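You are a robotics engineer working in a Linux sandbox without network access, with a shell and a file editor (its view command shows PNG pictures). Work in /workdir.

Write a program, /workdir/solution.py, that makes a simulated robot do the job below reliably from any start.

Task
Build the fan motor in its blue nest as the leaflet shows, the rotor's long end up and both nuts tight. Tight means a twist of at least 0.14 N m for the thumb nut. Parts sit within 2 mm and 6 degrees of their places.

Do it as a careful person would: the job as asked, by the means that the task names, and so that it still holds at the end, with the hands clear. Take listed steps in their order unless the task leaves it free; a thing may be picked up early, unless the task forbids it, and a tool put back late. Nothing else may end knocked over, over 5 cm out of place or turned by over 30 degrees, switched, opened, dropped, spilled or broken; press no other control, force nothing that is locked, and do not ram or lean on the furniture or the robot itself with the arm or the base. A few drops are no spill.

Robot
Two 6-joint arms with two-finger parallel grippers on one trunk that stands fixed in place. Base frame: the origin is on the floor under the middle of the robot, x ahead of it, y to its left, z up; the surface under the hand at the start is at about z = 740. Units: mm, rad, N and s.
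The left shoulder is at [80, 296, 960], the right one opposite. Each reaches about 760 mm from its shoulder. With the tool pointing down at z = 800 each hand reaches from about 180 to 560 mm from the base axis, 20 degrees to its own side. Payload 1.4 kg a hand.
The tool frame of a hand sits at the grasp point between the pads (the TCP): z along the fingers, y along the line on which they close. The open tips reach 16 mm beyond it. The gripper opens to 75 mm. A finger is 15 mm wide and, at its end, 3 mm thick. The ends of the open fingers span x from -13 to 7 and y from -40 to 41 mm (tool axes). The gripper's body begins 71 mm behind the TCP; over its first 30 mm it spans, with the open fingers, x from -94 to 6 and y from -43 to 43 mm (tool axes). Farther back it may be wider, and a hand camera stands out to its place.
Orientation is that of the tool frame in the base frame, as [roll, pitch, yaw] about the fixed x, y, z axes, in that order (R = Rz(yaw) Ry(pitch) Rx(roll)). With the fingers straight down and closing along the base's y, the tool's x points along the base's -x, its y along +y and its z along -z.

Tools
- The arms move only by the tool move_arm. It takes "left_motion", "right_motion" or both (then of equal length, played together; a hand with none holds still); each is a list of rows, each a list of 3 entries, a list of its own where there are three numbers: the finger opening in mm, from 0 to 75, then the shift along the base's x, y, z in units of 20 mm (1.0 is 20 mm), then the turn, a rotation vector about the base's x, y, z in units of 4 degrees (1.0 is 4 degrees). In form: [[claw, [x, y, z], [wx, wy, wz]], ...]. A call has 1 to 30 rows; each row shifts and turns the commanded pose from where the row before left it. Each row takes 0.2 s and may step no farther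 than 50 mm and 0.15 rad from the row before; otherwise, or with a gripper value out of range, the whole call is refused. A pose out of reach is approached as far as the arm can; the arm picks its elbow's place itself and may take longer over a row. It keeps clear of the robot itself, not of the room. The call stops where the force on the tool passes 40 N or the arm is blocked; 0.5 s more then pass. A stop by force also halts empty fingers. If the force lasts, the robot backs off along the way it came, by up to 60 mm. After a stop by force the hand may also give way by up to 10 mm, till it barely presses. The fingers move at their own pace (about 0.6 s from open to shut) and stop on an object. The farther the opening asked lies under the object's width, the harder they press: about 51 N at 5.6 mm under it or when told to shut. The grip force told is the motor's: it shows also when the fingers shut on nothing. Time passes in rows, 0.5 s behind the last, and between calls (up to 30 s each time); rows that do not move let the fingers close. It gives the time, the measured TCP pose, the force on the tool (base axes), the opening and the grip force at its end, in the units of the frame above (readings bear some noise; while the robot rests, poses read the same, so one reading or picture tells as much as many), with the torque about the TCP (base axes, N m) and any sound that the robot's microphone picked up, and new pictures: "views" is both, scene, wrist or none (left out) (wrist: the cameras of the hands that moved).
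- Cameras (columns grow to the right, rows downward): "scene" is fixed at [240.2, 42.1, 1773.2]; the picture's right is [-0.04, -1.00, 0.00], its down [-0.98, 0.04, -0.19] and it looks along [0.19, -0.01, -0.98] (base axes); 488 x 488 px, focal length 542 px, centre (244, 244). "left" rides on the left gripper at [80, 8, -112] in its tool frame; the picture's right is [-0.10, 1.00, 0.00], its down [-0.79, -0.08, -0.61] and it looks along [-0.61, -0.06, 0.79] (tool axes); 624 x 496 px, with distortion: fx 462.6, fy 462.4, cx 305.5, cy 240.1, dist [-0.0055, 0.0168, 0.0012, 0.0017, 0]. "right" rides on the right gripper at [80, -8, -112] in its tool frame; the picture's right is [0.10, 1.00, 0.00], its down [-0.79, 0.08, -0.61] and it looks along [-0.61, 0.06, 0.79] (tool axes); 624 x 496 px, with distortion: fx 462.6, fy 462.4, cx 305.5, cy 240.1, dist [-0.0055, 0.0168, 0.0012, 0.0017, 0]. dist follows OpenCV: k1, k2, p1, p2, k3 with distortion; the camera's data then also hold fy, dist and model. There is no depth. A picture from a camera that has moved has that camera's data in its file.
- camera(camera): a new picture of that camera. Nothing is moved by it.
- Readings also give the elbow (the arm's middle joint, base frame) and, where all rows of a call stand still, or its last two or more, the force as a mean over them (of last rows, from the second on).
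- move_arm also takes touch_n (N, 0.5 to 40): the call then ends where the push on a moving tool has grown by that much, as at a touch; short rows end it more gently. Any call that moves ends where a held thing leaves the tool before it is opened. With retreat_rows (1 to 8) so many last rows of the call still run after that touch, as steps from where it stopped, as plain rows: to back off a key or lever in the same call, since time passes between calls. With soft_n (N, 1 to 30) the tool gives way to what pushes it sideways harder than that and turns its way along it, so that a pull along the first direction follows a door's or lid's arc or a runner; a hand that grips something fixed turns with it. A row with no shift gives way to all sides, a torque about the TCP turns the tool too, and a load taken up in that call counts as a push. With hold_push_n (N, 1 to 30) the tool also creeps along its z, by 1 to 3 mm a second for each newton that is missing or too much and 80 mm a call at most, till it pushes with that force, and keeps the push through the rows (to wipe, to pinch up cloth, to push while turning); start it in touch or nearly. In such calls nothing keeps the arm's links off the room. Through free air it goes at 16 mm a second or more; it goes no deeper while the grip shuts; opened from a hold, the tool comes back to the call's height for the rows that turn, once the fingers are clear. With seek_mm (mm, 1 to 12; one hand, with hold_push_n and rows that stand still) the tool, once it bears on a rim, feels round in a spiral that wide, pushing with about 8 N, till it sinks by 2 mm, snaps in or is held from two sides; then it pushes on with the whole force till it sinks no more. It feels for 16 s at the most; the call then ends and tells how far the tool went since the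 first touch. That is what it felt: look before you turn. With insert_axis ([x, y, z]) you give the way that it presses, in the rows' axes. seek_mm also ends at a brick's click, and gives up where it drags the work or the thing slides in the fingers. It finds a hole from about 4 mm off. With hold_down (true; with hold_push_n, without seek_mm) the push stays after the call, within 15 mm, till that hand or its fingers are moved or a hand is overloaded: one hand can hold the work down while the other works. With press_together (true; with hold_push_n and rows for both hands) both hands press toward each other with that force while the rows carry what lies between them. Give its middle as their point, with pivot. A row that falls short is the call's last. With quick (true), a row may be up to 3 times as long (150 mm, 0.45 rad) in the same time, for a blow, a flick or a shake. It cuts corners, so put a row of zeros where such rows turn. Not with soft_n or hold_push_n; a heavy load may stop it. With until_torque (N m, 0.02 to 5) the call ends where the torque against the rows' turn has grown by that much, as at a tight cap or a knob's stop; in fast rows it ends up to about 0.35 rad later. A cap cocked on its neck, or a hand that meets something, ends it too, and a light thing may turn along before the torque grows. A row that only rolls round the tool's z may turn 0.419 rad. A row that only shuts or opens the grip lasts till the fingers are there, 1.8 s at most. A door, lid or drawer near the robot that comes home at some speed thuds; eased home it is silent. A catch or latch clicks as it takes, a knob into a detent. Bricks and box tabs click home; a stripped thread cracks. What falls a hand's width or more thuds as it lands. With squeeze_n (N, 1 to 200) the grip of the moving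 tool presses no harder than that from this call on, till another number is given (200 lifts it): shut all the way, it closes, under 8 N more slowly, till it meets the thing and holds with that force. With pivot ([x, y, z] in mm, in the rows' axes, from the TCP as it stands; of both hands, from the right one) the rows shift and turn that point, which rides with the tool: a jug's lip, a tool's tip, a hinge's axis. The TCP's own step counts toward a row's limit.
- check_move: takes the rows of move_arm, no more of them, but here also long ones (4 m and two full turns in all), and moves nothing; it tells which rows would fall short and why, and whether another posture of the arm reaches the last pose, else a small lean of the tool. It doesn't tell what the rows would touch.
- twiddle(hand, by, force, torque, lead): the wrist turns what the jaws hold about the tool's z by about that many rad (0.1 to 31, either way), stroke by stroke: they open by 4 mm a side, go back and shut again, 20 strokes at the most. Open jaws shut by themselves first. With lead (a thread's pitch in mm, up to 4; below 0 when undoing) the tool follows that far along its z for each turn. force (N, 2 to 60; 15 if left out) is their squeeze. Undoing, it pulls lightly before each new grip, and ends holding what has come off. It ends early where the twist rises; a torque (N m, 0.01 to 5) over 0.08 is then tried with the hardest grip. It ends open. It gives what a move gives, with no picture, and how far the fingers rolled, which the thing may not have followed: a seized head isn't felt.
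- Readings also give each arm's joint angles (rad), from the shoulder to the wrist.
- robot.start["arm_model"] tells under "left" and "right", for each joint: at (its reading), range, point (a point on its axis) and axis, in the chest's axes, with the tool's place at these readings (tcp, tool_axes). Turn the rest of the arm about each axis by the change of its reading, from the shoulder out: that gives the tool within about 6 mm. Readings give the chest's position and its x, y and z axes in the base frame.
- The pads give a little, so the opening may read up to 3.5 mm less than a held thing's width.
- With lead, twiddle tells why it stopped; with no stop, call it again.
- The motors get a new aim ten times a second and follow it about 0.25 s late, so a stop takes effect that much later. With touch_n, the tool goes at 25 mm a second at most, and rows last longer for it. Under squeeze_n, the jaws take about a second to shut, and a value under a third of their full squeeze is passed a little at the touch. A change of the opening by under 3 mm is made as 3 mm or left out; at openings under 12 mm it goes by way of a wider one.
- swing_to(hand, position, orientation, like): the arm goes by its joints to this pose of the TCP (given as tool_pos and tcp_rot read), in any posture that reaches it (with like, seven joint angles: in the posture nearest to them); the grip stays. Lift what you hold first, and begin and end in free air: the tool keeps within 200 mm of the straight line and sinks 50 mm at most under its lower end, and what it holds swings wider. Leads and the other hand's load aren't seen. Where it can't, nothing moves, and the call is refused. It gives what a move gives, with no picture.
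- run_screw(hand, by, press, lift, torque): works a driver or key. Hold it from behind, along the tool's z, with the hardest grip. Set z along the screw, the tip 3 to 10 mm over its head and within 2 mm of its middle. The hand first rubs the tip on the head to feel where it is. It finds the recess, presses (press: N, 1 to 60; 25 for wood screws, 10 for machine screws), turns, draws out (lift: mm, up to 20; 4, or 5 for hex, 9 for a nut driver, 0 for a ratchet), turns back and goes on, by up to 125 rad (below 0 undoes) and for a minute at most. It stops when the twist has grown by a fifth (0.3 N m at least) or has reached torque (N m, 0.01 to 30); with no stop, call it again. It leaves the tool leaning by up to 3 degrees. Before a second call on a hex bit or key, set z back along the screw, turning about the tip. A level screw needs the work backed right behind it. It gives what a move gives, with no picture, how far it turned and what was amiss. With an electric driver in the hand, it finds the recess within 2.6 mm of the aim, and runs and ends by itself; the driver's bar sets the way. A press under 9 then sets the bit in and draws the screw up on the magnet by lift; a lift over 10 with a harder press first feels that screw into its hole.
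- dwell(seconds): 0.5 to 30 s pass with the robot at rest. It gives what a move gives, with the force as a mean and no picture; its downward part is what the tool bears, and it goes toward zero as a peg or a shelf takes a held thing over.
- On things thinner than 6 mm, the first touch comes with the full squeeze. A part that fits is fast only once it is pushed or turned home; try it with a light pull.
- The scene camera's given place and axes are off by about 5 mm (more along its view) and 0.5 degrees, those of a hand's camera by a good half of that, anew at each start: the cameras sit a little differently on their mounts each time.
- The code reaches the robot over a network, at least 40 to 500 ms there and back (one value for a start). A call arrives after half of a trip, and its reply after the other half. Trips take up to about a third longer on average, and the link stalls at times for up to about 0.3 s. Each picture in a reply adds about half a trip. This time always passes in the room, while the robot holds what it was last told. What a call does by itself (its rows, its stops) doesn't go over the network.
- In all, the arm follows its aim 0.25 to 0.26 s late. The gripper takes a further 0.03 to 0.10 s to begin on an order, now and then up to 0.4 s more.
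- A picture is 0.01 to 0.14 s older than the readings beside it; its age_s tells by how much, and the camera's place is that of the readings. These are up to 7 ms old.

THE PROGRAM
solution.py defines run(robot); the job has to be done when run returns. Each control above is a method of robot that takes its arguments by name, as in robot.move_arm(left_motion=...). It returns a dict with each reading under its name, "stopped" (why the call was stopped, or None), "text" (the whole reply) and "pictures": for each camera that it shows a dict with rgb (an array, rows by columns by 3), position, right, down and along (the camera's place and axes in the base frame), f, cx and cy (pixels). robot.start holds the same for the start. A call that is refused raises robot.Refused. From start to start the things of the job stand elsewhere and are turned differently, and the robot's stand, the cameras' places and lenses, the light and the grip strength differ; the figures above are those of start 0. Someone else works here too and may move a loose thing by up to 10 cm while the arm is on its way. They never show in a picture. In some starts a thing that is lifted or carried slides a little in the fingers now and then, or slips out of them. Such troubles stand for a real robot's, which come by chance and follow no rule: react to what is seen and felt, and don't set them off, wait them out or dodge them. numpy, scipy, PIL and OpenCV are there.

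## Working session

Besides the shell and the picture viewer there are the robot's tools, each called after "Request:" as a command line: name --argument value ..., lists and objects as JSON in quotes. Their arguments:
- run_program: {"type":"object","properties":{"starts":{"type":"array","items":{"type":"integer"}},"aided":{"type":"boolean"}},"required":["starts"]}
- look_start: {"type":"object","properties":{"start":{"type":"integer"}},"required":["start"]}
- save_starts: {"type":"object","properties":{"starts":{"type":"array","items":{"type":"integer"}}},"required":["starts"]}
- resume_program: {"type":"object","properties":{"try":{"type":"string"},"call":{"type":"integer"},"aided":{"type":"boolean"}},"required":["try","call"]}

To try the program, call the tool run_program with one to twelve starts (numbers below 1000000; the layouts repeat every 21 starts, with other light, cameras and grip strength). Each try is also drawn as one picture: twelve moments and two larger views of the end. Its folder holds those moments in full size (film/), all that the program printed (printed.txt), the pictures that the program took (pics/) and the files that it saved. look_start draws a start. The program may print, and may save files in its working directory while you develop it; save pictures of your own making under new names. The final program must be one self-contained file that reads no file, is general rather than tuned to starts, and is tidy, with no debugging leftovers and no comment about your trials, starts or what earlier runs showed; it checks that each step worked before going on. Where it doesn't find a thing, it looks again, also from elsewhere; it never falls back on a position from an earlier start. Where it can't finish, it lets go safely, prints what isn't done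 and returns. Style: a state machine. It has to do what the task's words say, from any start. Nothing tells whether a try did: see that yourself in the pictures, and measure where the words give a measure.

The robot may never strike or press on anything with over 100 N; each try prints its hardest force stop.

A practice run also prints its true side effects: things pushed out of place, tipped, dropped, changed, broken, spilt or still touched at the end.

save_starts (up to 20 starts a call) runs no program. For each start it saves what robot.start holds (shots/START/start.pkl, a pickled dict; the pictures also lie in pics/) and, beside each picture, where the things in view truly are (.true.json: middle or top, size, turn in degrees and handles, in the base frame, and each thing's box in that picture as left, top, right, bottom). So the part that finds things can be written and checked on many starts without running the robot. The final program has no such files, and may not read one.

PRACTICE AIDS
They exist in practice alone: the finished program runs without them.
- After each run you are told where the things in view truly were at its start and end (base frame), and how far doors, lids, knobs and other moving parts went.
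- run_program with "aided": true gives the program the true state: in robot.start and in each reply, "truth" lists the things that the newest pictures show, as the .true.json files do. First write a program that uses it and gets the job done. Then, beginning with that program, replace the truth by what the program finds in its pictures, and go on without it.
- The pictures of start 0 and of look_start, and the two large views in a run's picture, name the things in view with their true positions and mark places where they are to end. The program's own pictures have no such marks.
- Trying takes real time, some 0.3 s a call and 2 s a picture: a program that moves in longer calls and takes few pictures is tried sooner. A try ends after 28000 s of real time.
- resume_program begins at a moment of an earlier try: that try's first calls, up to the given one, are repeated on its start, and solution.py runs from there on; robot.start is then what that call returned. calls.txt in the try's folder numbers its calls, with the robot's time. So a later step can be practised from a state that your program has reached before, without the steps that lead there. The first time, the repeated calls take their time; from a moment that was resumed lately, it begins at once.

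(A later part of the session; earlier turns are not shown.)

```bash
cd /workdir && cat src/a_geom.py src/b_shapes.py
```

```text
import collections
import contextlib
import enum
import functools
import itertools
import math

import cv2
import numpy as np
from scipy.linalg import block_diag
from scipy.spatial import ConvexHull
from scipy.spatial.transform import Rotation

# ---------------------------------------------------------------------------------------------
# Poses (4 x 4 matrices, mm)
# ---------------------------------------------------------------------------------------------

DEG = math.pi / 180
UP = np.array([0.0, 0.0, 1.0])


def pose(position=(0, 0, 0), rotation=None):
    t = np.eye(4)
    t[:3, 3] = position
    if rotation is not None:
        t[:3, :3] = rotation
    return t


def turn(rotvec):
    return cv2.Rodrigues(np.asarray(rotvec, float))[0]


def rotvec(rotation):
    return Rotation.from_matrix(rotation).as_rotvec()


def upright(position, yaw=0.0):
    return pose(position, turn(UP * yaw))


def inverse(t):
    return pose(-t[:3, :3].T @ t[:3, 3], t[:3, :3].T)


def apply(t, points):
    return np.asarray(points, float) @ t[:3, :3].T + t[:3, 3]


def shifted(t, shift):
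    return pose(t[:3, 3] + shift, t[:3, :3])


def nudged(t, step):
    """The pose shifted by step[:3] and turned about its own origin by step[3:], in outer axes."""
    return pose(t[:3, 3] + step[:3], turn(step[3:]) @ t[:3, :3])


def difference(a, b):
    """The step that nudges b onto a."""
    return np.r_[a[:3, 3] - b[:3, 3], rotvec(a[:3, :3] @ b[:3, :3].T)]


def separation(a, b):
    """About how far the points of a small thing differ between two poses."""
    return float(np.linalg.norm(difference(a, b) * [1, 1, 1, 40, 40, 40]))


def yaw_of(t):
    return math.atan2(t[1, 0], t[0, 0])


def lean_of(t):
    return math.acos(np.clip(t[2, 2], -1, 1))


def wrap(angle, period=2 * math.pi):
    return (angle + period / 2) % period - period / 2


def unit(v):
    return v / np.maximum(np.linalg.norm(v, axis=-1, keepdims=True), 1e-9)


def level(heading):
    return np.array([math.cos(heading), math.sin(heading), 0.0])


def heading_of(tool):
    return math.atan2(-tool[0, 1], tool[1, 1])


def tool_axes(heading, tilt):
    """Fingers down, closing level, their tips swung out by `tilt` toward `heading`."""
    return turn(UP * heading) @ turn([0, -tilt, 0]) @ np.diag([-1.0, 1.0, -1.0])


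# ---------------------------------------------------------------------------------------------
# Shapes: solids that hide things, and edges to be found in pictures
# ---------------------------------------------------------------------------------------------


class Prism:
    """An upright cylinder or square block, with a round or square bore if one is given."""

    def __init__(self, half, z, centre=(0, 0), bore=0.0, square=False, square_bore=False):
        self.half = np.ones(2) * half
        self.z = z
        self.centre = np.array(centre, float)
        self.bore = bore
        self.square = square
        self.square_bore = square_bore

    def moved(self, shift):
        return Prism(self.half, np.add(self.z, shift[2]), self.centre + shift[:2], self.bore, self.square,
                     self.square_bore)

    def hides(self, points, eye):
        ray = eye - points
        dz = np.where(np.abs(ray[:, 2]) < 1e-6, 1e-6, ray[:, 2])
        ends = (np.array(self.z)[:, None] - points[:, 2]) / dz
        near, far = np.maximum(ends.min(0), 0), np.minimum(ends.max(0), 1)
        a = points[:, :2] + near[:, None] * ray[:, :2] - self.centre
        run = (far - near)[:, None] * ray[:, :2] + 1e-9
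        if self.square:
            cuts = np.stack([(-self.half - a) / run, (self.half - a) / run])
            hit = np.maximum(cuts.min(0).max(1), 0) < np.minimum(cuts.max(0).min(1), 1)
        else:
            along = np.clip(-(a * run).sum(1) / (run * run).sum(1), 0, 1)
            hit = np.linalg.norm(a + along[:, None] * run, axis=1) < self.half[0]
        if self.bore:
            order = np.inf if self.square_bore else 2
            hit &= np.linalg.norm([a, a + run], ord=order, axis=2).max(0) > self.bore
        return hit & (near < far)

    def distance(self, points):
        flat = np.abs(points[:, :2] - self.centre)
        if self.square:
            over = flat - self.half
            side = np.linalg.norm(np.maximum(over, 0), axis=1) + np.minimum(over.max(1), 0)
        else:
            side = np.linalg.norm(flat, axis=1) - self.half[0]
        if self.bore:
            order = np.inf if self.square_bore else 2
            side = np.maximum(side, self.bore - np.linalg.norm(flat, ord=order, axis=1))
        height = np.maximum(self.z[0] - points[:, 2], points[:, 2] - self.z[1])
        return np.hypot(np.maximum(side, 0), np.maximum(height, 0)) + np.minimum(np.maximum(side, height), 0)


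class Hull:
    """The convex solid round some corners."""

    def __init__(self, corners, margin=0.0):
        self.corners = np.array(corners, float)
        self.planes = np.unique(ConvexHull(corners).equations.round(5), axis=0)
        self.planes[:, 3] -= margin

    def hides(self, points, eye):
        height = points @ self.planes[:, :3].T + self.planes[:, 3]
        rate = (eye - points) @ self.planes[:, :3].T + 1e-9
        cut = -height / rate
        enter = np.where(rate < 0, cut, 0).max(1)
        leave = np.where(rate > 0, cut, 1).min(1)
        return np.maximum(enter, 0) < np.minimum(leave, 1)

    def distance(self, points):
        return (points @ self.planes[:, :3].T + self.planes[:, 3]).max(1)


# How the colour (red, green, blue) changes across an edge, outward; ANY takes every change.
ANY = (0.0, 0.0, 0.0)
DARKER = (-0.58, -0.58, -0.58)
BRIGHTER = (0.58, 0.58, 0.58)
FROM_BLUE = (0.4, 0.6, -1.0)
FROM_BRASS = (-0.8, 0.0, 1.0)
FROM_COPPER = (-1.0, 0.2, 0.6)
FROM_RED = (-1.0, 0.6, 0.6)
TO_RED = (1.0, -0.6, -0.6)


class Shape:
    """A rigid thing. Each edge sample has a place, a tangent, an outward way and a colour change."""

    def __init__(self, solids=()):
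        self.solids = list(solids)
        self.samples = np.zeros((0, 12))
        self.flanks = np.zeros((0, 7))

    def add(self, places, tangents, outward, colour):
        columns = [np.broadcast_to(c, np.shape(places)) for c in (places, tangents, outward, colour)]
        self.samples = np.vstack([self.samples, np.hstack(columns)])

    def joined(self, other, shift=(0, 0, 0)):
        """This shape with another one, whose origin lies at `shift`."""
        both = Shape(self.solids + [solid.moved(shift) for solid in other.solids])
        both.samples = np.vstack([self.samples, other.samples + np.r_[shift, np.zeros(9)]])
        both.flanks = np.vstack([self.flanks, other.flanks + np.r_[shift, np.zeros(4)]])
        return both

    def distance(self, points):
        return min(solid.distance(points).min() for solid in self.solids)

    def rods(self):
        """Balls (x, y, z, radius) that fill the thin upright solids, such as studs."""
        return np.array([[*solid.centre, z, solid.half[0]] for solid in self.solids if solid.half[0] < 4
                         for z in np.arange(solid.z[1] - 1, solid.z[0], -3)]).reshape(-1, 4)

    def line(self, start, end, outward, colour=ANY, pitch=2.5):
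        start, end = np.array(start, float), np.array(end, float)
        count = max(2, int(np.linalg.norm(end - start) / pitch))
        along = (np.arange(count)[:, None] + 0.5) / count
        self.add(start + along * (end - start), unit(end - start), outward, colour)

    def circle(self, radius, z, colour=ANY, centre=(0, 0), outward=(1, 0), pitch=1.6, arc=(0, 360)):
        """`outward` is (radial, upward)."""
        count = max(4, int((arc[1] - arc[0]) * DEG * radius / pitch))
        angle = (arc[0] + (np.arange(count) + 0.5) / count * (arc[1] - arc[0])) * DEG
        radial = np.c_[np.cos(angle), np.sin(angle), np.zeros(count)]
        self.add(radius * radial + [*centre, z], np.cross(UP, radial),
                 outward[0] * radial + outward[1] * UP, colour)

    def outline(self, half, z, colour=ANY, outward=(1, 0), corner=0.0, trim=1.0):
        half = np.ones(2) * half
        for quarter, (sx, sy) in enumerate([(1, 1), (-1, 1), (-1, -1), (1, -1)]):
            normal = np.array([[1, 0, 0], [0, 1, 0], [-1, 0, 0], [0, -1, 0]][quarter], float)
            middle = normal * [*half, 0] + UP * z
            span = np.cross(UP, normal) * (half[1 - quarter % 2] - (corner or trim))
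            self.line(middle - span, middle + span, outward[0] * normal + outward[1] * UP, colour)
            if corner:
                self.circle(corner, z, colour, (half - corner) * [sx, sy], outward,
                            arc=(90 * quarter, 90 * quarter + 90))

    def flank(self, radius, z, colour=ANY, centre=(0, 0), pitch=2.0):
        """The two sides of a cylinder; where they lie depends on the point of view."""
        count = max(1, int((z[1] - z[0]) / pitch))
        heights = z[0] + (np.arange(count) + 0.5) / count * (z[1] - z[0])
        self.flanks = np.vstack([self.flanks, [[*centre, h, radius, *colour] for h in heights]])

    def edges(self, eye):
        axis, radius = self.flanks[:, :3], self.flanks[:, 3:4]
        toward = (eye - axis) * [1, 1, 0]
        cosine = np.minimum(radius / np.linalg.norm(toward + 1e-9, axis=1, keepdims=True), 1)
        rows = [self.samples]
        for side in (1, -1):
            radial = unit(toward) * cosine + side * np.cross(UP, unit(toward)) * np.sqrt(1 - cosine ** 2)
            rows.append(np.hstack([axis + radius * radial, np.broadcast_to(UP, axis.shape),
                                   radial, self.flanks[:, 4:]]))
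        return np.vstack(rows)


def hidden(points, eye, bodies):
    """Which points lie behind one of the bodies, given as (shape, pose)."""
    points = points + 0.5 * unit(eye - points)
    behind = np.zeros(len(points), bool)
    for shape, place in bodies:
        back = inverse(place)
        local, local_eye = apply(back, points), apply(back, eye)
        for solid in shape.solids[::-1]:
            behind[~behind] = solid.hides(local[~behind], local_eye)
    return behind


# ---------------------------------------------------------------------------------------------
# The gripper, in its tool frame
# ---------------------------------------------------------------------------------------------

FINGER_FRONT = 6.5  # x of the straight face on the camera's side
FINGER_END = 16.4  # z of the tips
FINGER_THICKNESS = [(16.4, 2.9), (-10.5, 7.8), (-47.0, 22.5), (-61.0, 24.0)]  # z, outer y
FINGER_BACK = [(16.4, -5.2, 0.0), (4.0, -16.6, 0.2), (-16.0, -34.6, 1.4), (-36.0, -53.2, 2.8),
               (-61.0, -90.0, 4.0)]  # z, x and inner y of the sloping edge
FINGER_SIDE = 15.3  # the greatest thickness behind the front face
LENS = np.array([80.0, 0.0, -112.0])
CAMERA_BODY = np.array([88.0, 0.0, -122.0, 19.0])  # x, y, z, radius
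HAND_BALLS = np.array([[-10, 0, -20, 62], [-43, 0, -86, 80], [-43, 0, -150, 60], [40, 0, -115, 36],
                       [88, 0, -122, 36]], float)  # x, y, z, radius


def finger_section(z):
    """(x of the sloping edge, inner y, outer y) of a finger at a place along it."""
    back, thickness = np.array(FINGER_BACK[::-1]), np.array(FINGER_THICKNESS[::-1])
    return (np.interp(z, back[:, 0], back[:, 1]), np.interp(z, back[:, 0], back[:, 2]),
            np.interp(z, thickness[:, 0], thickness[:, 1]))


@functools.lru_cache(maxsize=64)
def gripper_points(opening):
    """Points on the fingers and on the lower side of the gripper and its camera."""
    points = []
    for z in np.arange(FINGER_END, -61, -4.0):
        back, inner, outer = finger_section(z)
        for share in np.linspace(0, 1, 2 + int((FINGER_FRONT - back) / 7)):
            x = FINGER_FRONT + share * (back - FINGER_FRONT)
            for y in np.linspace(inner, min(outer, FINGER_SIDE) if share else outer, 2 + int(outer / 8)):
                points += [(x, opening / 2 + y, z), (x, -opening / 2 - y, z)]
    points += itertools.product(np.linspace(-40, 7, 4), np.linspace(-1, 1, 13) * (opening / 2 + 25), [-60])
    points += itertools.product(np.linspace(-94, 7, 9), np.linspace(-45, 45, 9), [-71])
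    points += itertools.product((15, 30, 45, 60), (-12, 0, 12), [-100])
    points += [CAMERA_BODY[:3] + [CAMERA_BODY[3] * math.cos(angle), y, CAMERA_BODY[3] * math.sin(angle)]
               for angle in np.arange(-1, 3.5, 0.6) for y in (-24, -12, 0, 12, 24)]
    return np.array(points, float)


@functools.lru_cache(maxsize=64)
def gripper_shape(opening, side, margin=0.6):
    """`side` is +1 for the left hand and -1 for its mirror image, the right one."""
    shape = Shape()
    for way in (1, -1):
        def at(x, y, z):
            return [x, way * (opening / 2 + y), z]

        for levels in ((FINGER_END, -10.5), (-10.5, -32.0), (-32.0, -61.0)):
            corners = []
            for z in levels:
                back, inner, outer = finger_section(z)
                corners += [at(FINGER_FRONT, inner, z), at(FINGER_FRONT, outer, z),
                            at(back, inner, z), at(back, min(outer, FINGER_SIDE), z)]
            shape.solids.append(Hull(corners, margin))
        shape.line(at(FINGER_FRONT, 3.18, 15), at(FINGER_FRONT, 7.39, -8), [0, way, 0], pitch=1.5)
        shape.line(at(FINGER_FRONT, 8.79, -13), at(FINGER_FRONT, 19.98, -40), [0, way, 0], pitch=1.5)
        shape.line(at(FINGER_FRONT, 0.2, 16.6), at(FINGER_FRONT, 2.4, 16.6), [0, 0, 1], pitch=0.5)
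        sloping = [at(*finger_section(z)[:2], z) for z in (14, 4, -16, -24 if way == side else -34)]
        for start, end in zip(sloping, sloping[1:]):
            shape.line(start, end, [0, -way, 0], pitch=2.0)
    rail = side * (opening / 2 + np.array([-38.0, 25.0]))
    shape.solids.append(Hull(list(itertools.product((-40, 7), rail, (-60, -72))), margin))
    shape.solids.append(Hull(list(itertools.product((-94, 7), (-45, 45), (-71, -101))), margin))
    return shape


# ---------------------------------------------------------------------------------------------
# The nest and the motor's parts, each with its origin in the middle of its foot
# ---------------------------------------------------------------------------------------------

BENCH = 740.0
CORNER = 23.25  # the posts, studs and corner holes lie at plus and minus this
CORNERS = [(sx * CORNER, sy * CORNER) for sx in (1, -1) for sy in (1, -1)]
STUDS = [(CORNER, -CORNER), (-CORNER, CORNER)]
STUD_TOP = 78.5


def nest_shape():
    shape = Shape([Prism((43.1, 57.05), (0, 7.65), square=True),
                   Prism(41.5, (7.65, 17.1), bore=30.3, square=True, square_bore=True)])
    shape.outline((43.1, 57.05), 7.65)
    shape.outline((43.1, 57.05), 1.2, FROM_BLUE, (0.3, -1))
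    shape.outline(41.5, 17.1)
    shape.outline(30.3, 17.1, outward=(-1, 0))
    return shape


def rear_shape():
    """The rear bracket; its origin is that of the nest in which it lies."""
    shape = Shape([Prism(29.0, (8, 14.0), square=True, bore=5.0), Prism(14.4, (14.0, 17.4), bore=11.7)])
    shape.circle(14.4, 17.4)
    shape.circle(11.7, 17.4, outward=(-1, 0))
    shape.circle(5.0, 14.1, DARKER, outward=(-1, 0))
    for centre in CORNERS:
        shape.solids.append(Prism(5.03, (14.0, 29.95), centre))
        shape.circle(5.03, 29.95, centre=centre)
        shape.flank(5.03, (18, 28), centre=centre)
    for centre in STUDS:
        shape.solids.append(Prism(2.5, (29.95, STUD_TOP - 0.8), centre))
        shape.flank(2.5, (68.3, 76.2), centre=centre, pitch=1)
        shape.circle(2.5, 66.6, centre=centre, outward=(0.3, -1), pitch=0.8)
        shape.circle(1.65, STUD_TOP, centre=centre, outward=(1, 1), pitch=0.8)
    return shape


def bearing_shape():
    shape = Shape([Prism(10.6, (0, 6.4), bore=4.6)])
    shape.circle(11.1, 6.56, pitch=1.3)
    shape.circle(10.95, 0, outward=(0.3, -1), pitch=2.5)
    shape.flank(10.95, (1, 6))
    shape.circle(9.08, 7, FROM_RED, pitch=1.3)
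    shape.circle(6.21, 7, TO_RED, pitch=1.3)
    shape.circle(3.96, 6.3, DARKER, outward=(-1, 0), pitch=1.3)
    return shape


def rounded_slab(half, z, bore=0.0):
    return [Prism((half, 23), z, square=True, bore=bore), Prism((23, half), z, square=True, bore=bore),
            *(Prism(half - CORNER, z, centre) for centre in CORNERS)]


def stator_shape():
    shape = Shape([*rounded_slab(28.3, (8.2, 27.7), 18.2), Prism(24.8, (0, 35.2), bore=19.6)])
    shape.outline(28.65, 27.9, corner=5.6)
    shape.outline(28.65, 8.05, outward=(0.3, -1), corner=5.6)
    for centre in CORNERS:
        shape.circle(2.87, 27.9, DARKER, centre, (-1, 0), pitch=1.5)
        shape.flank(5.5, (10, 26), centre=centre)
    shape.circle(25.25, 35.6, FROM_COPPER, pitch=2.5)
    shape.circle(19.3, 35.6, FROM_COPPER, outward=(-1, 0), pitch=2.5)
    shape.circle(24.95, 28.0, FROM_COPPER, outward=(0.3, -1), pitch=2.5)
    shape.flank(24.95, (29, 35), FROM_COPPER)
    shape.circle(17.7, 27.9, DARKER, outward=(-1, 0), pitch=2.5)
    return shape


def rotor_shape():
    shape = Shape([Prism(17.1, (20.4, 39.6)), Prism(5.6, (11, 48.5)), Prism(3.5, (0, 92))])
    shape.circle(17.6, 39.9, DARKER)
    shape.circle(17.4, 36.8, DARKER, outward=(0.3, -1))
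    shape.circle(17.4, 23.0, BRIGHTER, outward=(0.3, -1))
    shape.circle(17.4, 20.0, outward=(0.3, -1))
    shape.flank(17.4, (24, 36), BRIGHTER)
    shape.circle(6.0, 48.8)
    shape.flank(6.0, (42, 48))
    shape.flank(3.8, (51, 91))
    shape.flank(3.8, (1, 10))
    return shape


def bracket_shape():
    shape = Shape([*rounded_slab(28.7, (16.2, 19.8)), Prism(11.5, (19, 23.3), bore=5.3), Prism(14, (13, 17))])
    shape.outline(29.15, 20.0, corner=6.3)
    shape.outline(29.15, 16.05, outward=(0.3, -1), corner=6.3)
    for centre in CORNERS:
        shape.solids.append(Prism(5.2, (0, 16.2), centre))
        shape.circle(2.85, 20.0, DARKER, centre, (-1, 0), pitch=1.5)
        shape.flank(5.5, (1, 15), centre=centre)
        shape.circle(5.5, 0, centre=centre, outward=(0.3, -1))
    shape.circle(11.9, 23.55)
    shape.circle(11.9, 20.1, outward=(0.3, -1))
    shape.circle(5.05, 23.55, DARKER, outward=(-1, 0))
    return shape


def nut_shape():
    shape = Shape([Prism(8.5, (4.0, 11.5), bore=3), Prism(5.2, (0, 4.0))])
    shape.circle(8.99, 12, FROM_BRASS, pitch=1.2)
    shape.circle(8.99, 3.85, outward=(0.3, -1), pitch=1.2)
    shape.flank(8.85, (4.5, 11), pitch=1)
    shape.circle(2.76, 11.87, DARKER, outward=(-1, 0), pitch=1)
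    shape.circle(5.5, 0, outward=(0.3, -1), pitch=1.2)
    return shape


NEST = nest_shape()
REAR = rear_shape()


class Kind:
    """A kind of part.

    Finding it: seen from above at the height `face`, each of its `signs` (colour, inner radius, outer
    radius, share) is a ring of which at least that share has the colour.
    Holding it: the fingers' lowest corners lie `hold` above its foot and `behind` short of its axis.
    """

    def __init__(self, name, shape, height, radius, face, signs, width, hold, behind, weight, square=False):
        self.name = name
        self.shape = shape
        self.height = height
        self.radius = radius
        self.face = face
        self.signs = signs
        self.width = width
        self.hold = hold
        self.behind = behind
        self.weight = weight
        self.square = square
        self.claw = min(75.0, width + 20.0)
        self.bounds = Shape([Prism(radius, (0, face + 1)), Prism(width / 2, (0, height))])

    def grasp(self, foot, heading, tilt):
        axes = tool_axes(heading, tilt)
        corner = foot + self.hold * UP - self.behind * level(heading)
        return pose(corner - axes @ [FINGER_FRONT, 0, FINGER_END], axes)

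    def is_held(self, opening):
        return -4.5 < opening - self.width < 3

    def release_claw(self):
        return min(75.0, self.width + (6 if self.height < 20 else 16))

    def turns(self, foot):
        return [upright(foot, yaw * DEG) for yaw in (range(0, 90, 6) if self.square else [0])]

    def underside(self):
        return np.array([[0, 0, 0], *(self.radius * level(angle) for angle in np.arange(0, 6, 0.5))])


BEARING = Kind("bearing", bearing_shape(), height=7, radius=11, face=7,
               signs=[("red", 5.5, 9.5, 0.25), ("mat", 16, 22, 0.55)],
               width=22, hold=2.5, behind=2, weight=0.1)
STATOR = Kind("stator", stator_shape(), height=36, radius=39, face=35,
              signs=[("copper", 19, 26, 0.3), ("dark", 0, 13, 0.3)],
              width=58, hold=11, behind=6, weight=3.0, square=True)
ROTOR = Kind("rotor", rotor_shape(), height=93, radius=17.5, face=40,
             signs=[("grey", 6, 16, 0.6), ("dark", 17, 26, 0.03), ("mat", 22, 30, 0.3)],
             width=8, hold=58, behind=4, weight=1.7)
BRACKET = Kind("front bracket", bracket_shape(), height=24, radius=39, face=20,
               signs=[("alloy", 13, 27, 0.6), ("dark", 0, 5, 0.15), ("mat", 44, 52, 0.35)],
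               width=58, hold=8, behind=5, weight=0.5, square=True)
NUT = Kind("thumb nut", nut_shape(), height=12, radius=9, face=12,
           signs=[("brass", 3.5, 8.5, 0.55), ("mat", 15, 21, 0.5)],
           width=18, hold=4.5, behind=2, weight=0.2)
KINDS = (STATOR, BRACKET, ROTOR, BEARING, NUT)


class Step:
    """One step of the leaflet. Heights are those of the part's foot over the nest's.

    The part has to be in line at each of its `gates`, and has passed one when it is `through` below it.
    From the last gate on it may need a push of up to `force`. The fingers take it down to `rest`, and it
    ends at `seat`. Fingertips `span` apart can press on its face.
    """

    def __init__(self, name, kind, gates, seat, force, span=0.0, rest=None, through=2.2, centre=(0.0, 0.0)):
        self.name = name
        self.kind = kind
        self.gates = gates
        self.seat = seat
        self.force = force
        self.span = span
        self.rest = seat if rest is None else rest
        self.through = through
        self.centre = centre


LOWER_BEARING = Step("lower bearing", BEARING, [17.9], seat=14.0, force=0, span=12, rest=16.9)
STEPS = (LOWER_BEARING,
         Step("stator", STATOR, [70.5], seat=22.0, force=8, span=42),
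         Step("rotor", ROTOR, [37.6, 30.0, 21.0], seat=10.0, force=30, span=18, through=3.5),
         Step("upper bearing", BEARING, [102.5], seat=58.7, force=32, span=12, through=4.0),
         Step("front bracket", BRACKET, [87.0, 78.5], seat=50.2, force=12, span=30),
         Step("first nut", NUT, [78.3], seat=70.0, force=3, rest=74.6, centre=STUDS[0]),
         Step("second nut", NUT, [78.3], seat=70.0, force=3, rest=74.6, centre=STUDS[1]))
```

```bash
cd /workdir && cat src/c_view.py src/d_arm.py src/e_hand.py
```

```text
# ---------------------------------------------------------------------------------------------
# Pictures, and fitting shapes to them
# ---------------------------------------------------------------------------------------------

# How far (pixels) a fit looks for edges, round by round.
NARROW = (4, 3, 2, 1.5, 1, 0.8, 0.8)
WIDE = (8, 6, 6, 4, 4, 3, 2, 1.5, 1, 0.8, 0.8)


class Fit:
    """A pose found in a picture, with its information matrix and the share of edges that agree."""

    def __init__(self, place, information, agreement, count):
        self.place = place
        self.information = information
        self.agreement = agreement
        self.count = count

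    def good(self, agreement=0.55, count=25):
        return self.agreement >= agreement and self.count >= count


class View:
    """An undistorted picture and the pose of its camera (x right, y down, z along)."""

    def __init__(self, picture):
        self.focal = np.array([picture["f"], picture.get("fy", picture["f"])], float)
        self.centre = np.array([picture["cx"], picture["cy"]], float)
        rgb = np.ascontiguousarray(picture["rgb"]).astype(np.float32)
        self.size = np.array(rgb.shape[1::-1])
        if picture.get("dist") is not None:
            matrix = np.diag([*self.focal, 1.0])
            matrix[:2, 2] = self.centre
            maps = cv2.initUndistortRectifyMap(matrix, np.array(picture["dist"], float), None, matrix,
                                               tuple(map(int, self.size)), cv2.CV_32FC1)
            rgb = cv2.remap(rgb, *maps, cv2.INTER_CUBIC, borderMode=cv2.BORDER_REPLICATE)
        self.rgb = np.clip(rgb, 0, 255)
        smooth = cv2.GaussianBlur(self.rgb, (0, 0), 0.7)
        self.slope = [cv2.Scharr(smooth, cv2.CV_32F, *axis) / 32 for axis in ((1, 0), (0, 1))]
        self.level = cv2.GaussianBlur(self.rgb.mean(2), (0, 0), 4) + 25
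        axes = np.array([picture["right"], picture["down"], picture["along"]], float).T
        self.camera = pose(picture["position"], Rotation.from_matrix(axes).as_matrix())

    @property
    def eye(self):
        return self.camera[:3, 3]

    def project(self, points):
        local = apply(inverse(self.camera), points)
        return local[..., :2] / np.maximum(local[..., 2:], 1) * self.focal + self.centre

    def inside(self, pixels, border=3):
        return ((pixels > border) & (pixels < self.size - 1 - border)).all(-1)

    def rays(self, pixels):
        flat = (np.asarray(pixels, float) - self.centre) / self.focal
        return np.concatenate([flat, np.ones_like(flat[..., :1])], -1) @ self.camera[:3, :3].T

    def on_level(self, pixels, z):
        ray = self.rays(pixels)
        return self.eye + ray * (z - self.eye[2]) / np.minimum(ray[..., 2:], -1e-3)

    def read(self, image, pixels):
        pixels = np.asarray(pixels, np.float32)
        return cv2.remap(image, pixels[..., 0], pixels[..., 1], cv2.INTER_LINEAR)

    def edges(self, shape, place, others=()):
        """The visible edge samples: places in the shape's frame, normals in the picture, colours."""
        rows = shape.edges(apply(inverse(place), self.eye))
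        rows = rows[self.inside(self.project(apply(place, rows[:, :3])))]
        rows = rows[~hidden(apply(place, rows[:, :3] + 0.15 * rows[:, 6:9]), self.eye, [(shape, place), *others])]
        pixels = self.project(apply(place, rows[:, :3]))
        along = self.project(apply(place, rows[:, :3] + 0.1 * rows[:, 3:6])) - pixels
        out = self.project(apply(place, rows[:, :3] + 0.1 * rows[:, 6:9])) - pixels
        normals = unit(along[:, ::-1] * [1, -1])
        return rows[:, :3], normals * np.sign((normals * out).sum(1, keepdims=True) + 1e-12), rows[:, 9:]

    def strength(self, pixels, normals, colours):
        """How well an edge of the given kind shows at each pixel (samples by candidates), 0 to 1."""
        slope = sum(self.read(self.slope[k], pixels) * normals[:, k, None, None] for k in (0, 1))
        signed = np.maximum((slope * colours[:, None]).sum(2), 0)
        free = ~colours.any(1, keepdims=True)
        contrast = np.where(free, np.linalg.norm(slope, axis=2), signed) / (self.read(self.level, pixels) + 1e-3)
        return contrast ** 2 / (contrast ** 2 + 0.035 ** 2), contrast

    def best_shift(self, shape, place, reach, others=(), pitch=2.0):
        """The shift in the picture at which the shape's edges show best, and their mean strength."""
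        local, normals, colours = self.edges(shape, place, others)
        if len(local) < 10:
            return np.zeros(2), 0.0
        keep = slice(None, None, max(1, len(local) // 120))
        steps = np.arange(-reach, reach + 0.1, pitch)
        shifts = np.stack(np.meshgrid(steps, steps), -1).reshape(-1, 2)
        pixels = self.project(apply(place, local[keep]))[:, None] + shifts
        score = self.strength(pixels, normals[keep], colours[keep])[0].mean(0)
        return shifts[score.argmax()], float(score.max())

    def locate(self, shape, place, reach, others=()):
        """The pose shifted across the line of sight to where the shape shows best, and how well."""
        middle = apply(place, shape.samples[:, :3].mean(0))
        shift, score = self.best_shift(shape, place, reach, others, max(1.0, reach / 22))
        before, after = unit(self.rays(self.project(middle) + [[0, 0], shift]))
        return shifted(place, (after - before) * np.linalg.norm(middle - self.eye)), score

    def search(self, shape, places, reach, others=()):
        """The best of several guessed poses, each shifted to where the shape shows best."""
        return max((self.locate(shape, place, reach, others) for place in places), key=lambda found: found[1])

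    def match(self, pixels, normals, colours, spread):
        """For each sample, the offset along its normal to the likeliest edge, and a weight."""
        steps = np.arange(-2.5 * spread - 1.5, 2.5 * spread + 1.6, 0.5)
        strength, contrast = self.strength(pixels[:, None] + normals[:, None] * steps[:, None], normals, colours)
        before, middle, after = contrast[:, :-2], contrast[:, 1:-1], contrast[:, 2:]
        peak = (middle >= before) & (middle > after)
        offsets = steps[1:-1] + 0.25 * (before - after) / np.minimum(before - 2 * middle + after, -1e-9) * peak
        weights = peak * strength[:, 1:-1] * np.exp(-0.5 * (offsets / spread) ** 2)
        best = (np.arange(len(pixels)), weights.argmax(1))
        return offsets[best], weights[best]

    def fit(self, shape, prior, covariance, others=(), start=None, spreads=NARROW):
        """Refines the shape's pose on its edges; `covariance` is that of a nudge of `prior`."""
        place = prior if start is None else start
        stiffness = np.linalg.inv(covariance)
        sampled = None
        for spread in spreads:
            if sampled is None or separation(place, sampled) > 1:
                sampled = place
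                local, normals, colours = self.edges(shape, place, others)
            if len(local) < 8:
                return Fit(prior, np.zeros((6, 6)), 0.0, 0)
            points = apply(place, local)
            pixels = self.project(points)
            offsets, weights = self.match(pixels, normals, colours, spread)
            pull = np.stack([((self.project(points + 0.01 * axis) - pixels) * normals).sum(1) / 0.01
                             for axis in np.eye(3)], 1)
            jacobian = np.hstack([pull, np.cross(points - place[:3, 3], pull)])
            scale = weights / (0.5 + 0.5 * spread) ** 2 / 2
            information = jacobian.T @ (jacobian * scale[:, None])
            step = np.linalg.solve(information + stiffness,
                                   jacobian.T @ (scale * offsets) + stiffness @ difference(prior, place))
            place = nudged(place, step)
        return Fit(place, information, float((weights > 0.25).mean()), len(local))


def uncertainty(shift, angle):
    """A covariance from spreads of the shift (mm) and of the turn (degrees), each one or three."""
    return np.diag(np.r_[np.ones(3) * shift, np.ones(3) * angle * DEG] ** 2)


# ---------------------------------------------------------------------------------------------
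# Arm kinematics
# ---------------------------------------------------------------------------------------------


class Chain:
    """The six joints of one arm, from the model that the robot gives."""

    def __init__(self, start, name):
        model = start["arm_model"][name]
        chest = pose(start["chest position"], Rotation.from_matrix(np.array(start["chest axes"]).T).as_matrix())
        self.used = [i for i, axis in enumerate(model["axis"]) if np.linalg.norm(axis) > 0.5]
        self.zero = np.array(model["at"])[self.used]
        self.limits = np.array(model["range"])[self.used]
        self.points = apply(chest, np.array(model["point"])[self.used])
        self.axes = unit(np.array(model["axis"])[self.used] @ chest[:3, :3].T)
        self.tool = chest @ pose(model["tcp"], Rotation.from_matrix(np.array(model["tool_axes"]).T).as_matrix())

    def frames(self, joints):
        """The tool's pose, and a point on each joint's axis and its direction."""
        moved, points, axes = np.eye(4), [], []
        for point, axis, angle in zip(self.points, self.axes, joints - self.zero):
            points.append(apply(moved, point))
            axes.append(moved[:3, :3] @ axis)
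            rotation = turn(axis * angle)
            moved = moved @ pose(point - rotation @ point, rotation)
        return moved @ self.tool, np.array(points), np.array(axes)

    def forward(self, joints):
        return self.frames(joints)[0]

    def jacobian(self, joints):
        tool, points, axes = self.frames(joints)
        return np.vstack([np.cross(axes, tool[:3, 3] - points).T, axes.T])

    def guess(self, target):
        """Joint angles, elbow up, from which to search for a pose with the fingers down or outward."""
        way = apply(target, [-43, 0, -167]) - self.points[0]
        heading = math.atan2(way[1], way[0])
        local = turn(-UP * heading) @ target[:3, :3]
        pitch = math.atan2(local[0, 2], -local[2, 2])
        bend = 2 * math.acos(min(0.95, math.hypot(*way[:2]) / 540))
        return np.array([heading * self.axes[0][2], 1.5 - bend / 1.6, bend, 1.5 - pitch - bend / 2.7, 1.57, 0.0])

    def solve(self, target, joints, steps=25):
        """Joint angles for a tool pose, starting from `joints`, and what is missed (mm)."""
        weights = np.r_[np.ones(3), np.ones(3) * 200]
        joints = np.array(joints, float)
        for _ in range(steps):
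            tool, points, axes = self.frames(joints)
            miss = difference(target, tool) * weights
            if np.linalg.norm(miss) < 0.01:
                break
            jacobian = np.vstack([np.cross(axes, tool[:3, 3] - points).T, 200 * axes.T])
            step = np.linalg.solve(jacobian.T @ jacobian + 9 * np.eye(6), jacobian.T @ miss)
            joints = np.clip(joints + step * min(1, 0.4 / (np.abs(step).max() + 1e-12)), *self.limits.T)
        return joints, float(np.linalg.norm(miss))


# ---------------------------------------------------------------------------------------------
# A hand: where it truly is, and how to take it somewhere
# ---------------------------------------------------------------------------------------------

OPEN = 75.0
HARDEST = 200.0
FRICTION = np.array([5.5, 15.0, 8.0, 6.5, 7.5, 5.0]) * 1e-3  # how far each joint trails its aim (rad)
SCATTER = np.array([1.5, 3.0, 3.5, 3.5, 2.0, 2.0]) * 1e-3  # of where a joint comes to rest (rad)
WANDER = 0.7  # of where the tool comes to rest besides (mm)
PLAY = np.array([3.0, 0.5, 0.5, 1.0, 2.0, 1.0]) * 1e-3  # half the backlash of each joint (rad)
STIFFNESS = np.array([80.0, 80.0, 80.0, 10.0, 10.0, 10.0])  # N m per rad
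LINK_MASSES = (1.2, 1.0, 0.45, 0.4, 0.75)
NO_FORCE = np.zeros(3)

# The errors that each hand learns from its pictures.
OFFSETS, SAG, SLACK, TOOL, FRAME, LOCAL, SUBJECT = (slice(i, i + 6) for i in range(0, 42, 6))
ERROR_SPREAD = np.r_[0.0, [0.04] * 5, 0.06 / STIFFNESS, [0.4] * 6, [1.5] * 3, 0.01, 0.01, 0.0,
                     25.0, 25.0, 6.0, 0.012, 0.012, 0.08, [0.5] * 3, [0.002] * 3, [0.0] * 6]
SURPRISE = 18.0  # chi-square of a fit that the known doubt does not explain
UPSET = uncertainty(2.5, 0.6)
MIDDLE = np.array([520.0, 0.0, BENCH])  # the frame's own error turns about this point


class Trouble(Exception):
    """Something went otherwise than planned; the step may be tried again."""


def lever(arm):
    """Turns a nudge about one point into the same nudge about a point `arm` further."""
    matrix = np.eye(6)
    matrix[:3, 3:] = np.cross(arm, np.eye(3))
    return matrix


class Lag:
    """Learns where the joints rest beside their aim: off by a droop, and behind by friction."""

    def __init__(self):
        self.values = np.r_[np.zeros(6), FRICTION]
        self.doubt = np.diag(np.r_[[0.002] * 6, 0.25 * FRICTION, [1.0] * 3, [0.0] * 3] ** 2)

    def offset(self, lead):
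        """`lead` is the way that each joint went last, from -1 to 1."""
        return self.values[:6] - lead * self.values[6:]

    def lose_command(self):
        """Allows for the robot having set its commanded pose anew, as it does after a stop."""
        self.doubt[12:, 12:] += uncertainty(8, 2)

    def learn(self, surprise, lead, way, per_drift):
        """Takes in how far the joints missed. Returns the share of it that is drift of the commanded pose."""
        self.doubt += np.diag(np.r_[np.r_[[0.0015] * 6, 0.15 * FRICTION] ** 2 * way, [0.15 ** 2] * 3, [0.0] * 3])
        moved = np.abs(lead) > 0.99
        slopes, per_mm = np.hstack([np.eye(6), -np.diag(lead), per_drift])[moved], per_drift[moved, :3]
        spread = slopes @ self.doubt @ slopes.T + np.diag(SCATTER[moved] ** 2) + per_mm @ per_mm.T * WANDER ** 2
        weighted = np.linalg.solve(spread, surprise[moved])
        step = self.doubt @ slopes.T @ weighted * 4 / max(4.0, math.sqrt(surprise[moved] @ weighted))
        self.doubt -= self.doubt @ slopes.T @ np.linalg.solve(spread, slopes @ self.doubt)
        self.values += step[:12]
        return step[12:]


class Hand:
    """Poses are true ones, in the frame that the nest fixes; `joints` are the motors' readings."""

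    def __init__(self, robot, name):
        self.robot = robot
        self.name = name
        self.side = 1 if name == "left" else -1
        self.chain = Chain(robot.start, name)
        self.errors = np.zeros(len(ERROR_SPREAD))
        self.errors[SAG] = 0.08 / STIFFNESS
        self.doubt = np.diag(ERROR_SPREAD ** 2)
        self.lag = Lag()
        self.subject = None
        self.load = None
        self.weight = 0.0
        self.push = NO_FORCE
        self.slack = np.zeros(6)
        self.claw = OPEN
        self.joints = np.array(robot.start[name + "_joint angles"])[self.chain.used]
        self.take(robot.start)
        self.command, self.aim = self.read, self.joints
        self.mount = inverse(self.read) @ View(robot.start["pictures"][name]).camera
< truncated lines 295-338 >
...ye(6), np.zeros((6, 6))])

    @property
    def place(self):
        return self.model(self.joints)[0]

    def joints_for(self, target, joints=None):
        """The readings at which the tool is at `target`, and what is missed (mm)."""
        joints = self.chain.guess(target) if joints is None else joints
        for _ in range(2):
            joints, miss = self.chain.solve(self.chain.forward(joints) @ inverse(self.model(joints)[0]) @ target, joints)
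        return joints, miss

    def reach(self, target, bend=0.7):
        """The readings for `target` if it lies well within reach, else None."""
        joints, miss = self.joints_for(target)
        room = np.minimum(joints - self.chain.limits[:, 0], self.chain.limits[:, 1] - joints)
        return joints if miss < 0.5 and joints[2] > bend and room.min() > 0.12 else None

    def bearing_of(self, point):
        """The heading that points straight out from the shoulder toward `point`, and its distance."""
        way = np.asarray(point)[:2] - self.chain.points[0][:2]
        return math.atan2(way[1], way[0]), float(np.linalg.norm(way))

    def nearest(self, target):
        """The readings for `target`, drawn toward the shoulder as far as is needed to reach it."""
        heading = self.bearing_of(target[:3, 3])[0]
        for back in range(0, 300, 8):
            joints = self.reach(shifted(target, -back * level(heading)), 0.62)
            if joints is not None:
                return joints
        raise Trouble(f"a pose is out of the {self.name} arm's reach")

    def spheres(self, joints):
        """Balls (x, y, z, radius) that cover the arm from the shoulder to the fingertips."""
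        tool, points, _ = self.chain.frames(joints)
        links = np.vstack([np.linspace(points[1], points[2], 6), np.linspace(points[2], points[3], 6), points[4]])
        return np.vstack([np.c_[links, np.full(len(links), 60.0)],
                          np.c_[apply(tool, HAND_BALLS[:, :3]), HAND_BALLS[:, 3]]])

    def body(self):
        return gripper_shape(self.opening, self.side), self.place

    # ----- pictures

    def view(self):
        """A picture from this hand's camera, at the pose that the camera is believed to have."""
        if self.name not in (self.reply.get("pictures") or {}):
            self.reply = {**self.reply, "pictures": self.robot.camera(camera=self.name)["pictures"]}
        view = View(self.reply["pictures"][self.name])
        view.camera = self.place @ self.mount
        return view

    def find_mount(self):
        """Measures how the camera sits, from the outline of the fingers."""
        view = self.view()
        view.camera = self.mount
        fingers = Shape()
        fingers.samples = gripper_shape(self.opening, self.side).samples
        tries = []
        for depth in (-4, 0, 4):
            start = pose(view.camera[:3, 2] * depth)
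            shift, score = view.best_shift(fingers, start, 30)
            tries.append((score, shifted(start, (view.rays(view.centre + shift) - view.rays(view.centre)) * 130)))
        fit = view.fit(fingers, np.eye(4), uncertainty(3, 0.25), start=max(tries, key=lambda t: t[0])[1],
                       spreads=WIDE)
        if fit.good(0.75):
            self.mount = inverse(fit.place) @ self.mount
        return fit.good(0.75)

    def attend(self, place, covariance):
        """Makes a loose thing the subject, whose pose is then learnt along with the hand's errors."""
        self.subject = place
        self.errors[SUBJECT] = 0
        self.doubt[SUBJECT] = self.doubt[:, SUBJECT] = 0
        self.doubt[SUBJECT, SUBJECT] = covariance

    def loosen(self, home, covariance, kept):
        """Allows for the subject having been pushed about within its play round `home`."""
        self.subject = nudged(home, kept * difference(self.subject, home))
        self.doubt[SUBJECT] *= kept
        self.doubt[:, SUBJECT] *= kept
        self.doubt[SUBJECT, SUBJECT] += covariance * (1 - kept ** 2)

    def measure(self, view, shape, place=None, others=(), wary=True, **options):
        """Fits a fixed thing at `place`, or else the subject. A surprise is put down to a passing error."""
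        expected = self.subject if place is None else place
        tool, slopes = self.model(self.joints)
        slopes = -lever(expected[:3, 3] - tool[:3, 3]) @ slopes
        slopes[:, SUBJECT] = np.eye(6) * (place is None)
        covariance = slopes @ self.doubt @ slopes.T
        fit = view.fit(shape, expected, covariance, [self.body(), *others], **options)
        fit.slopes, fit.covariance, fit.step = slopes, covariance, difference(fit.place, expected)
        if wary and fit.good() and fit.step @ np.linalg.solve(covariance, fit.step) > SURPRISE:
            trace("(!)", end="")  #D
            self.doubt[LOCAL, LOCAL] += UPSET
            return self.measure(view, shape, place, others, wary=False, start=fit.place)
        return fit

    def learn(self, fit, view):
        record("fit", self, fit=fit)  #D
        shared = self.doubt @ fit.slopes.T
        self.errors += shared @ np.linalg.solve(fit.covariance, fit.step)
        self.doubt -= shared @ np.linalg.solve(np.eye(6) + fit.information @ fit.covariance, fit.information) @ shared.T
        self.doubt = (self.doubt + self.doubt.T) / 2
        self.doubt[LOCAL, LOCAL] += np.diag(ERROR_SPREAD[LOCAL] ** 2) * 0.03
        if self.subject is not None:
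            self.subject = nudged(self.subject, self.errors[SUBJECT])
            self.errors[SUBJECT] = 0
        view.camera = self.place @ self.mount

    def track(self, view, shape, place=None, others=(), agreement=0.7):
        """Learns from a thing in the picture, searching more widely if it is not where expected."""
        fit = self.measure(view, shape, place, others)
        if fit.count > 40 and fit.agreement < agreement:
            self.doubt[LOCAL, LOCAL] += UPSET
            start = view.locate(shape, self.subject if place is None else place, 36, [self.body(), *others])[0]
            fits = [self.measure(view, shape, place, others, **options)
                    for options in ({}, {"start": start, "spreads": WIDE})]
            fit = max(fits, key=lambda found: found.agreement)
        if fit.good(count=40):
            self.learn(fit, view)
        trace(f"[{fit.agreement:.2f}/{fit.count}]", end="")  #D
        return fit.good(count=40)

    # ----- moves

    def play(self, aims, claw, **options):
        """One row for each set of joint aims, or more where the step would be too long."""
        steps = []
        for aim in aims:
            whole = difference(self.chain.forward(aim), self.command)
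            count = 1 + int(max(np.linalg.norm(whole[:3]) / 47, np.linalg.norm(whole[3:]) / 0.145))
            steps += [whole / count] * count
            self.command, self.aim = nudged(self.command, whole), aim
        self.send(steps, claw, **options)

    def send(self, steps, claw, look=False, **options):
        self.claw = float(claw)
        rows = [[self.claw, (step[:3] / 20).tolist(), (step[3:] / (4 * DEG)).tolist()]
                for step in steps + [np.zeros(6)] * look]
        for first in range(0, len(rows), 30):
            if look and first + 30 >= len(rows):
                options["views"] = "wrist"
            reply = self.robot.move_arm(**{self.name + "_motion": rows[first:first + 30]}, **options)
            self.take(reply)
            record("move", self, options=options)  #D
            if "the measured one" in reply["text"] or "out of reach" in reply["text"]:
                self.command, self.aim = self.read, self.joints
                self.lag.lose_command()
            if "torque grew" in (reply["stopped"] or ""):
                return
            if reply["stopped"]:
                raise Trouble(reply["stopped"])

    def aim_for(self, joints, lead):
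        """The aim at which the joints rest at these readings, under the load and the push."""
        torque = self.chain.jacobian(joints)[:3].T @ (self.push + self.weight * UP) / 1000
        return joints + torque / STIFFNESS - self.lag.offset(lead)

    def spaced(self, route, pace):
        """Joint readings for rows of at most `pace` mm along the route, easing in and out."""
        fine = np.vstack([np.linspace(a, b, 2 + int(np.abs(b - a).max() / 0.05))[:-1]
                          for a, b in zip(route, route[1:])] + [route[-1]])
        poses = [self.chain.forward(joints) for joints in fine]
        steps = np.array([difference(b, a) for a, b in zip(poses, poses[1:])])
        way = np.r_[0, np.cumsum(np.maximum(np.linalg.norm(steps[:, :3], axis=1),
                                            np.linalg.norm(steps[:, 3:], axis=1) * 280) + 1e-9)]
        count = math.ceil(way[-1] / pace) + (way[-1] > pace / 2)
        speeds = np.minimum(1, np.minimum(np.arange(count) + 1, count - np.arange(count)) / 2)
        marks = np.cumsum(speeds) / speeds.sum() * way[-1]
        return np.array([np.interp(marks, way, column) for column in fine.T]).T

    def follow(self, route, pace=38, claw=None, free=True, **options):
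        """Follows a list of joint readings. `free` tells that nothing is touched at the end."""
        start, lead, aims = self.joints, np.zeros(6), []
        for joints in self.spaced([start, *route], pace):
            lead = np.clip(lead + (joints - self.joints) / 1.2e-3, -1, 1)
            aims.append(self.aim_for(joints, lead))
            self.pass_through(joints)
        self.play(aims, self.claw if claw is None else claw, **options)
        if free:
            record("land", self, miss=self.joints - route[-1], lead=lead, way=route[-1] - start)  #D
            axes = block_diag(np.eye(3), self.command[:3, :3])
            per_drift = np.linalg.pinv(self.chain.jacobian(self.joints)) @ axes
            drift = self.lag.learn(self.joints - route[-1], lead, np.linalg.norm(self.joints - start), per_drift)
            self.command = nudged(self.command, axes @ drift)

    def line(self, targets):
        """Joint readings along straight lines through the given poses."""
        route, place, joints = [], self.place, self.joints
        for target in targets:
            step = difference(target, place)
            count = 1 + int(max(np.linalg.norm(step[:3]) / 20, np.linalg.norm(step[3:]) / 0.1))
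            for i in range(count):
                joints, miss = self.joints_for(nudged(place, step * (i + 1) / count), joints)
                if miss > 3 or joints[2] < 0.35:
                    raise Trouble(f"a pose is out of the {self.name} arm's reach")
                route.append(joints)
            place = target
        return route

    def fine(self, target, point):
        """Readings for a pose close by. A small turn of the shoulder is left to the wrist, which is finer."""
        joints = self.line([target])[-1]
        spare = joints[0] - self.joints[0]
        if abs(spare) < 0.005:
            slopes = np.diag([1, 1, 1, 25, 25, 100]) @ lever(point - self.place[:3, 3]) @ self.chain.jacobian(joints)
            joints += np.r_[-spare, np.linalg.lstsq(slopes[:, 1:], slopes[:, 0] * spare, rcond=None)[0]]
        return joints

    def go(self, *targets, **options):
        self.follow(self.line(targets), **options)

    def settle(self, target, tolerance, claw=None):
        """Goes to a pose close by, and again while the readings tell that it was missed."""
        too_high = 0
        for attempt in range(8):
            miss = difference(self.place, target)[:3]
            if np.abs(miss).max() < tolerance * (1 + 0.1 * attempt):
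                return
            too_high = too_high + 1 if miss[2] > 3.5 else 0
            if too_high > 4:
                raise Trouble(f"something holds the {self.name} hand up")
            self.follow([self.fine(target, apply(target, [0, 0, FINGER_END]))], pace=3, claw=claw)

    def ease(self):
        """Ends any push, so that the arm stays where it is when the fingers open."""
        rows, self.push = 2 + int(-self.push[2] / 4), NO_FORCE
        self.play(np.linspace(self.aim, self.aim_for(self.joints, 0), rows)[1:], self.claw)

    def grip(self, claw, **options):
        self.send([np.zeros(6)], claw, **options)

    def lookout(self, heading, radius):
        """The readings at which the camera looks over the bench from high up."""
        target = pose(self.chain.points[0] * [1, 1, 0] + radius * level(heading) + (BENCH + 235) * UP,
                      tool_axes(heading, 5 * DEG))
        return self.chain.solve(target, self.chain.guess(target))[0]

    def sight(self, point, heading, tilt, distance):
        """A pose at which the camera sees `point` beside the fingertips."""
        axes = tool_axes(heading, tilt)
        return pose(point - axes @ (LENS + distance * np.array([-0.41, 0, 0.91])), axes)


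class Load:
    """A part between the fingers; its poses are in the tool frame."""

    SNUG = uncertainty([0.5, 0.25, 0.5], [0.3, 0.7, 0.3])
    LOOSE = uncertainty([0.7, 0.5, 4.0], [0.5, 6.0, 0.5])  # along the heading, across it, and up

    def __init__(self, hand, kind, place):
        self.hand = hand
        self.kind = kind
        self.held = self.anchor = inverse(hand.place) @ place
        self.agreement = None

    @property
    def place(self):
        return self.hand.place @ self.held

    def is_there(self):
        return self.kind.is_held(self.hand.opening)

    def check(self, view, others=()):
        """Measures how the part sits in the fingers, since it may have slid."""
        if not self.is_there():
            raise Trouble(f"the {self.kind.name} is not in the fingers")
        tool, others = self.hand.place, [self.hand.body(), *others]
        axes = np.kron(np.eye(2), turn(UP * heading_of(tool)))
        anchor = tool @ self.anchor
        fit = view.fit(self.kind.shape, anchor, axes @ self.SNUG @ axes.T, others, start=self.place)
        moved = separation(fit.place, anchor) > 1.2
        if self.agreement is None or moved or fit.agreement < self.agreement - 0.12:
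            leaning = [nudged(self.place, np.r_[0, 0, 0, tool[:3, 1] * lean * DEG]) for lean in (-14, -7, 0, 7, 14)]
            starts = [fit.place, view.search(self.kind.shape, leaning, 40, others)[0]]
            loose = max((view.fit(self.kind.shape, anchor, axes @ self.LOOSE @ axes.T, others, start, spreads)
                         for start, spreads in zip(starts, (NARROW, WIDE))), key=lambda found: found.agreement)
            if moved or loose.agreement > fit.agreement + 0.05:
                fit = loose
                trace(" slid", difference(inverse(tool) @ fit.place, self.anchor) * D6, end="")  #D
            if not fit.good():
                raise Trouble(f"the {self.kind.name} does not sit well in the fingers")
            self.anchor, self.agreement = inverse(tool) @ fit.place, fit.agreement
        trace(f"[h{fit.agreement:.2f}]", end="")  #D
        self.held = inverse(tool) @ fit.place
```

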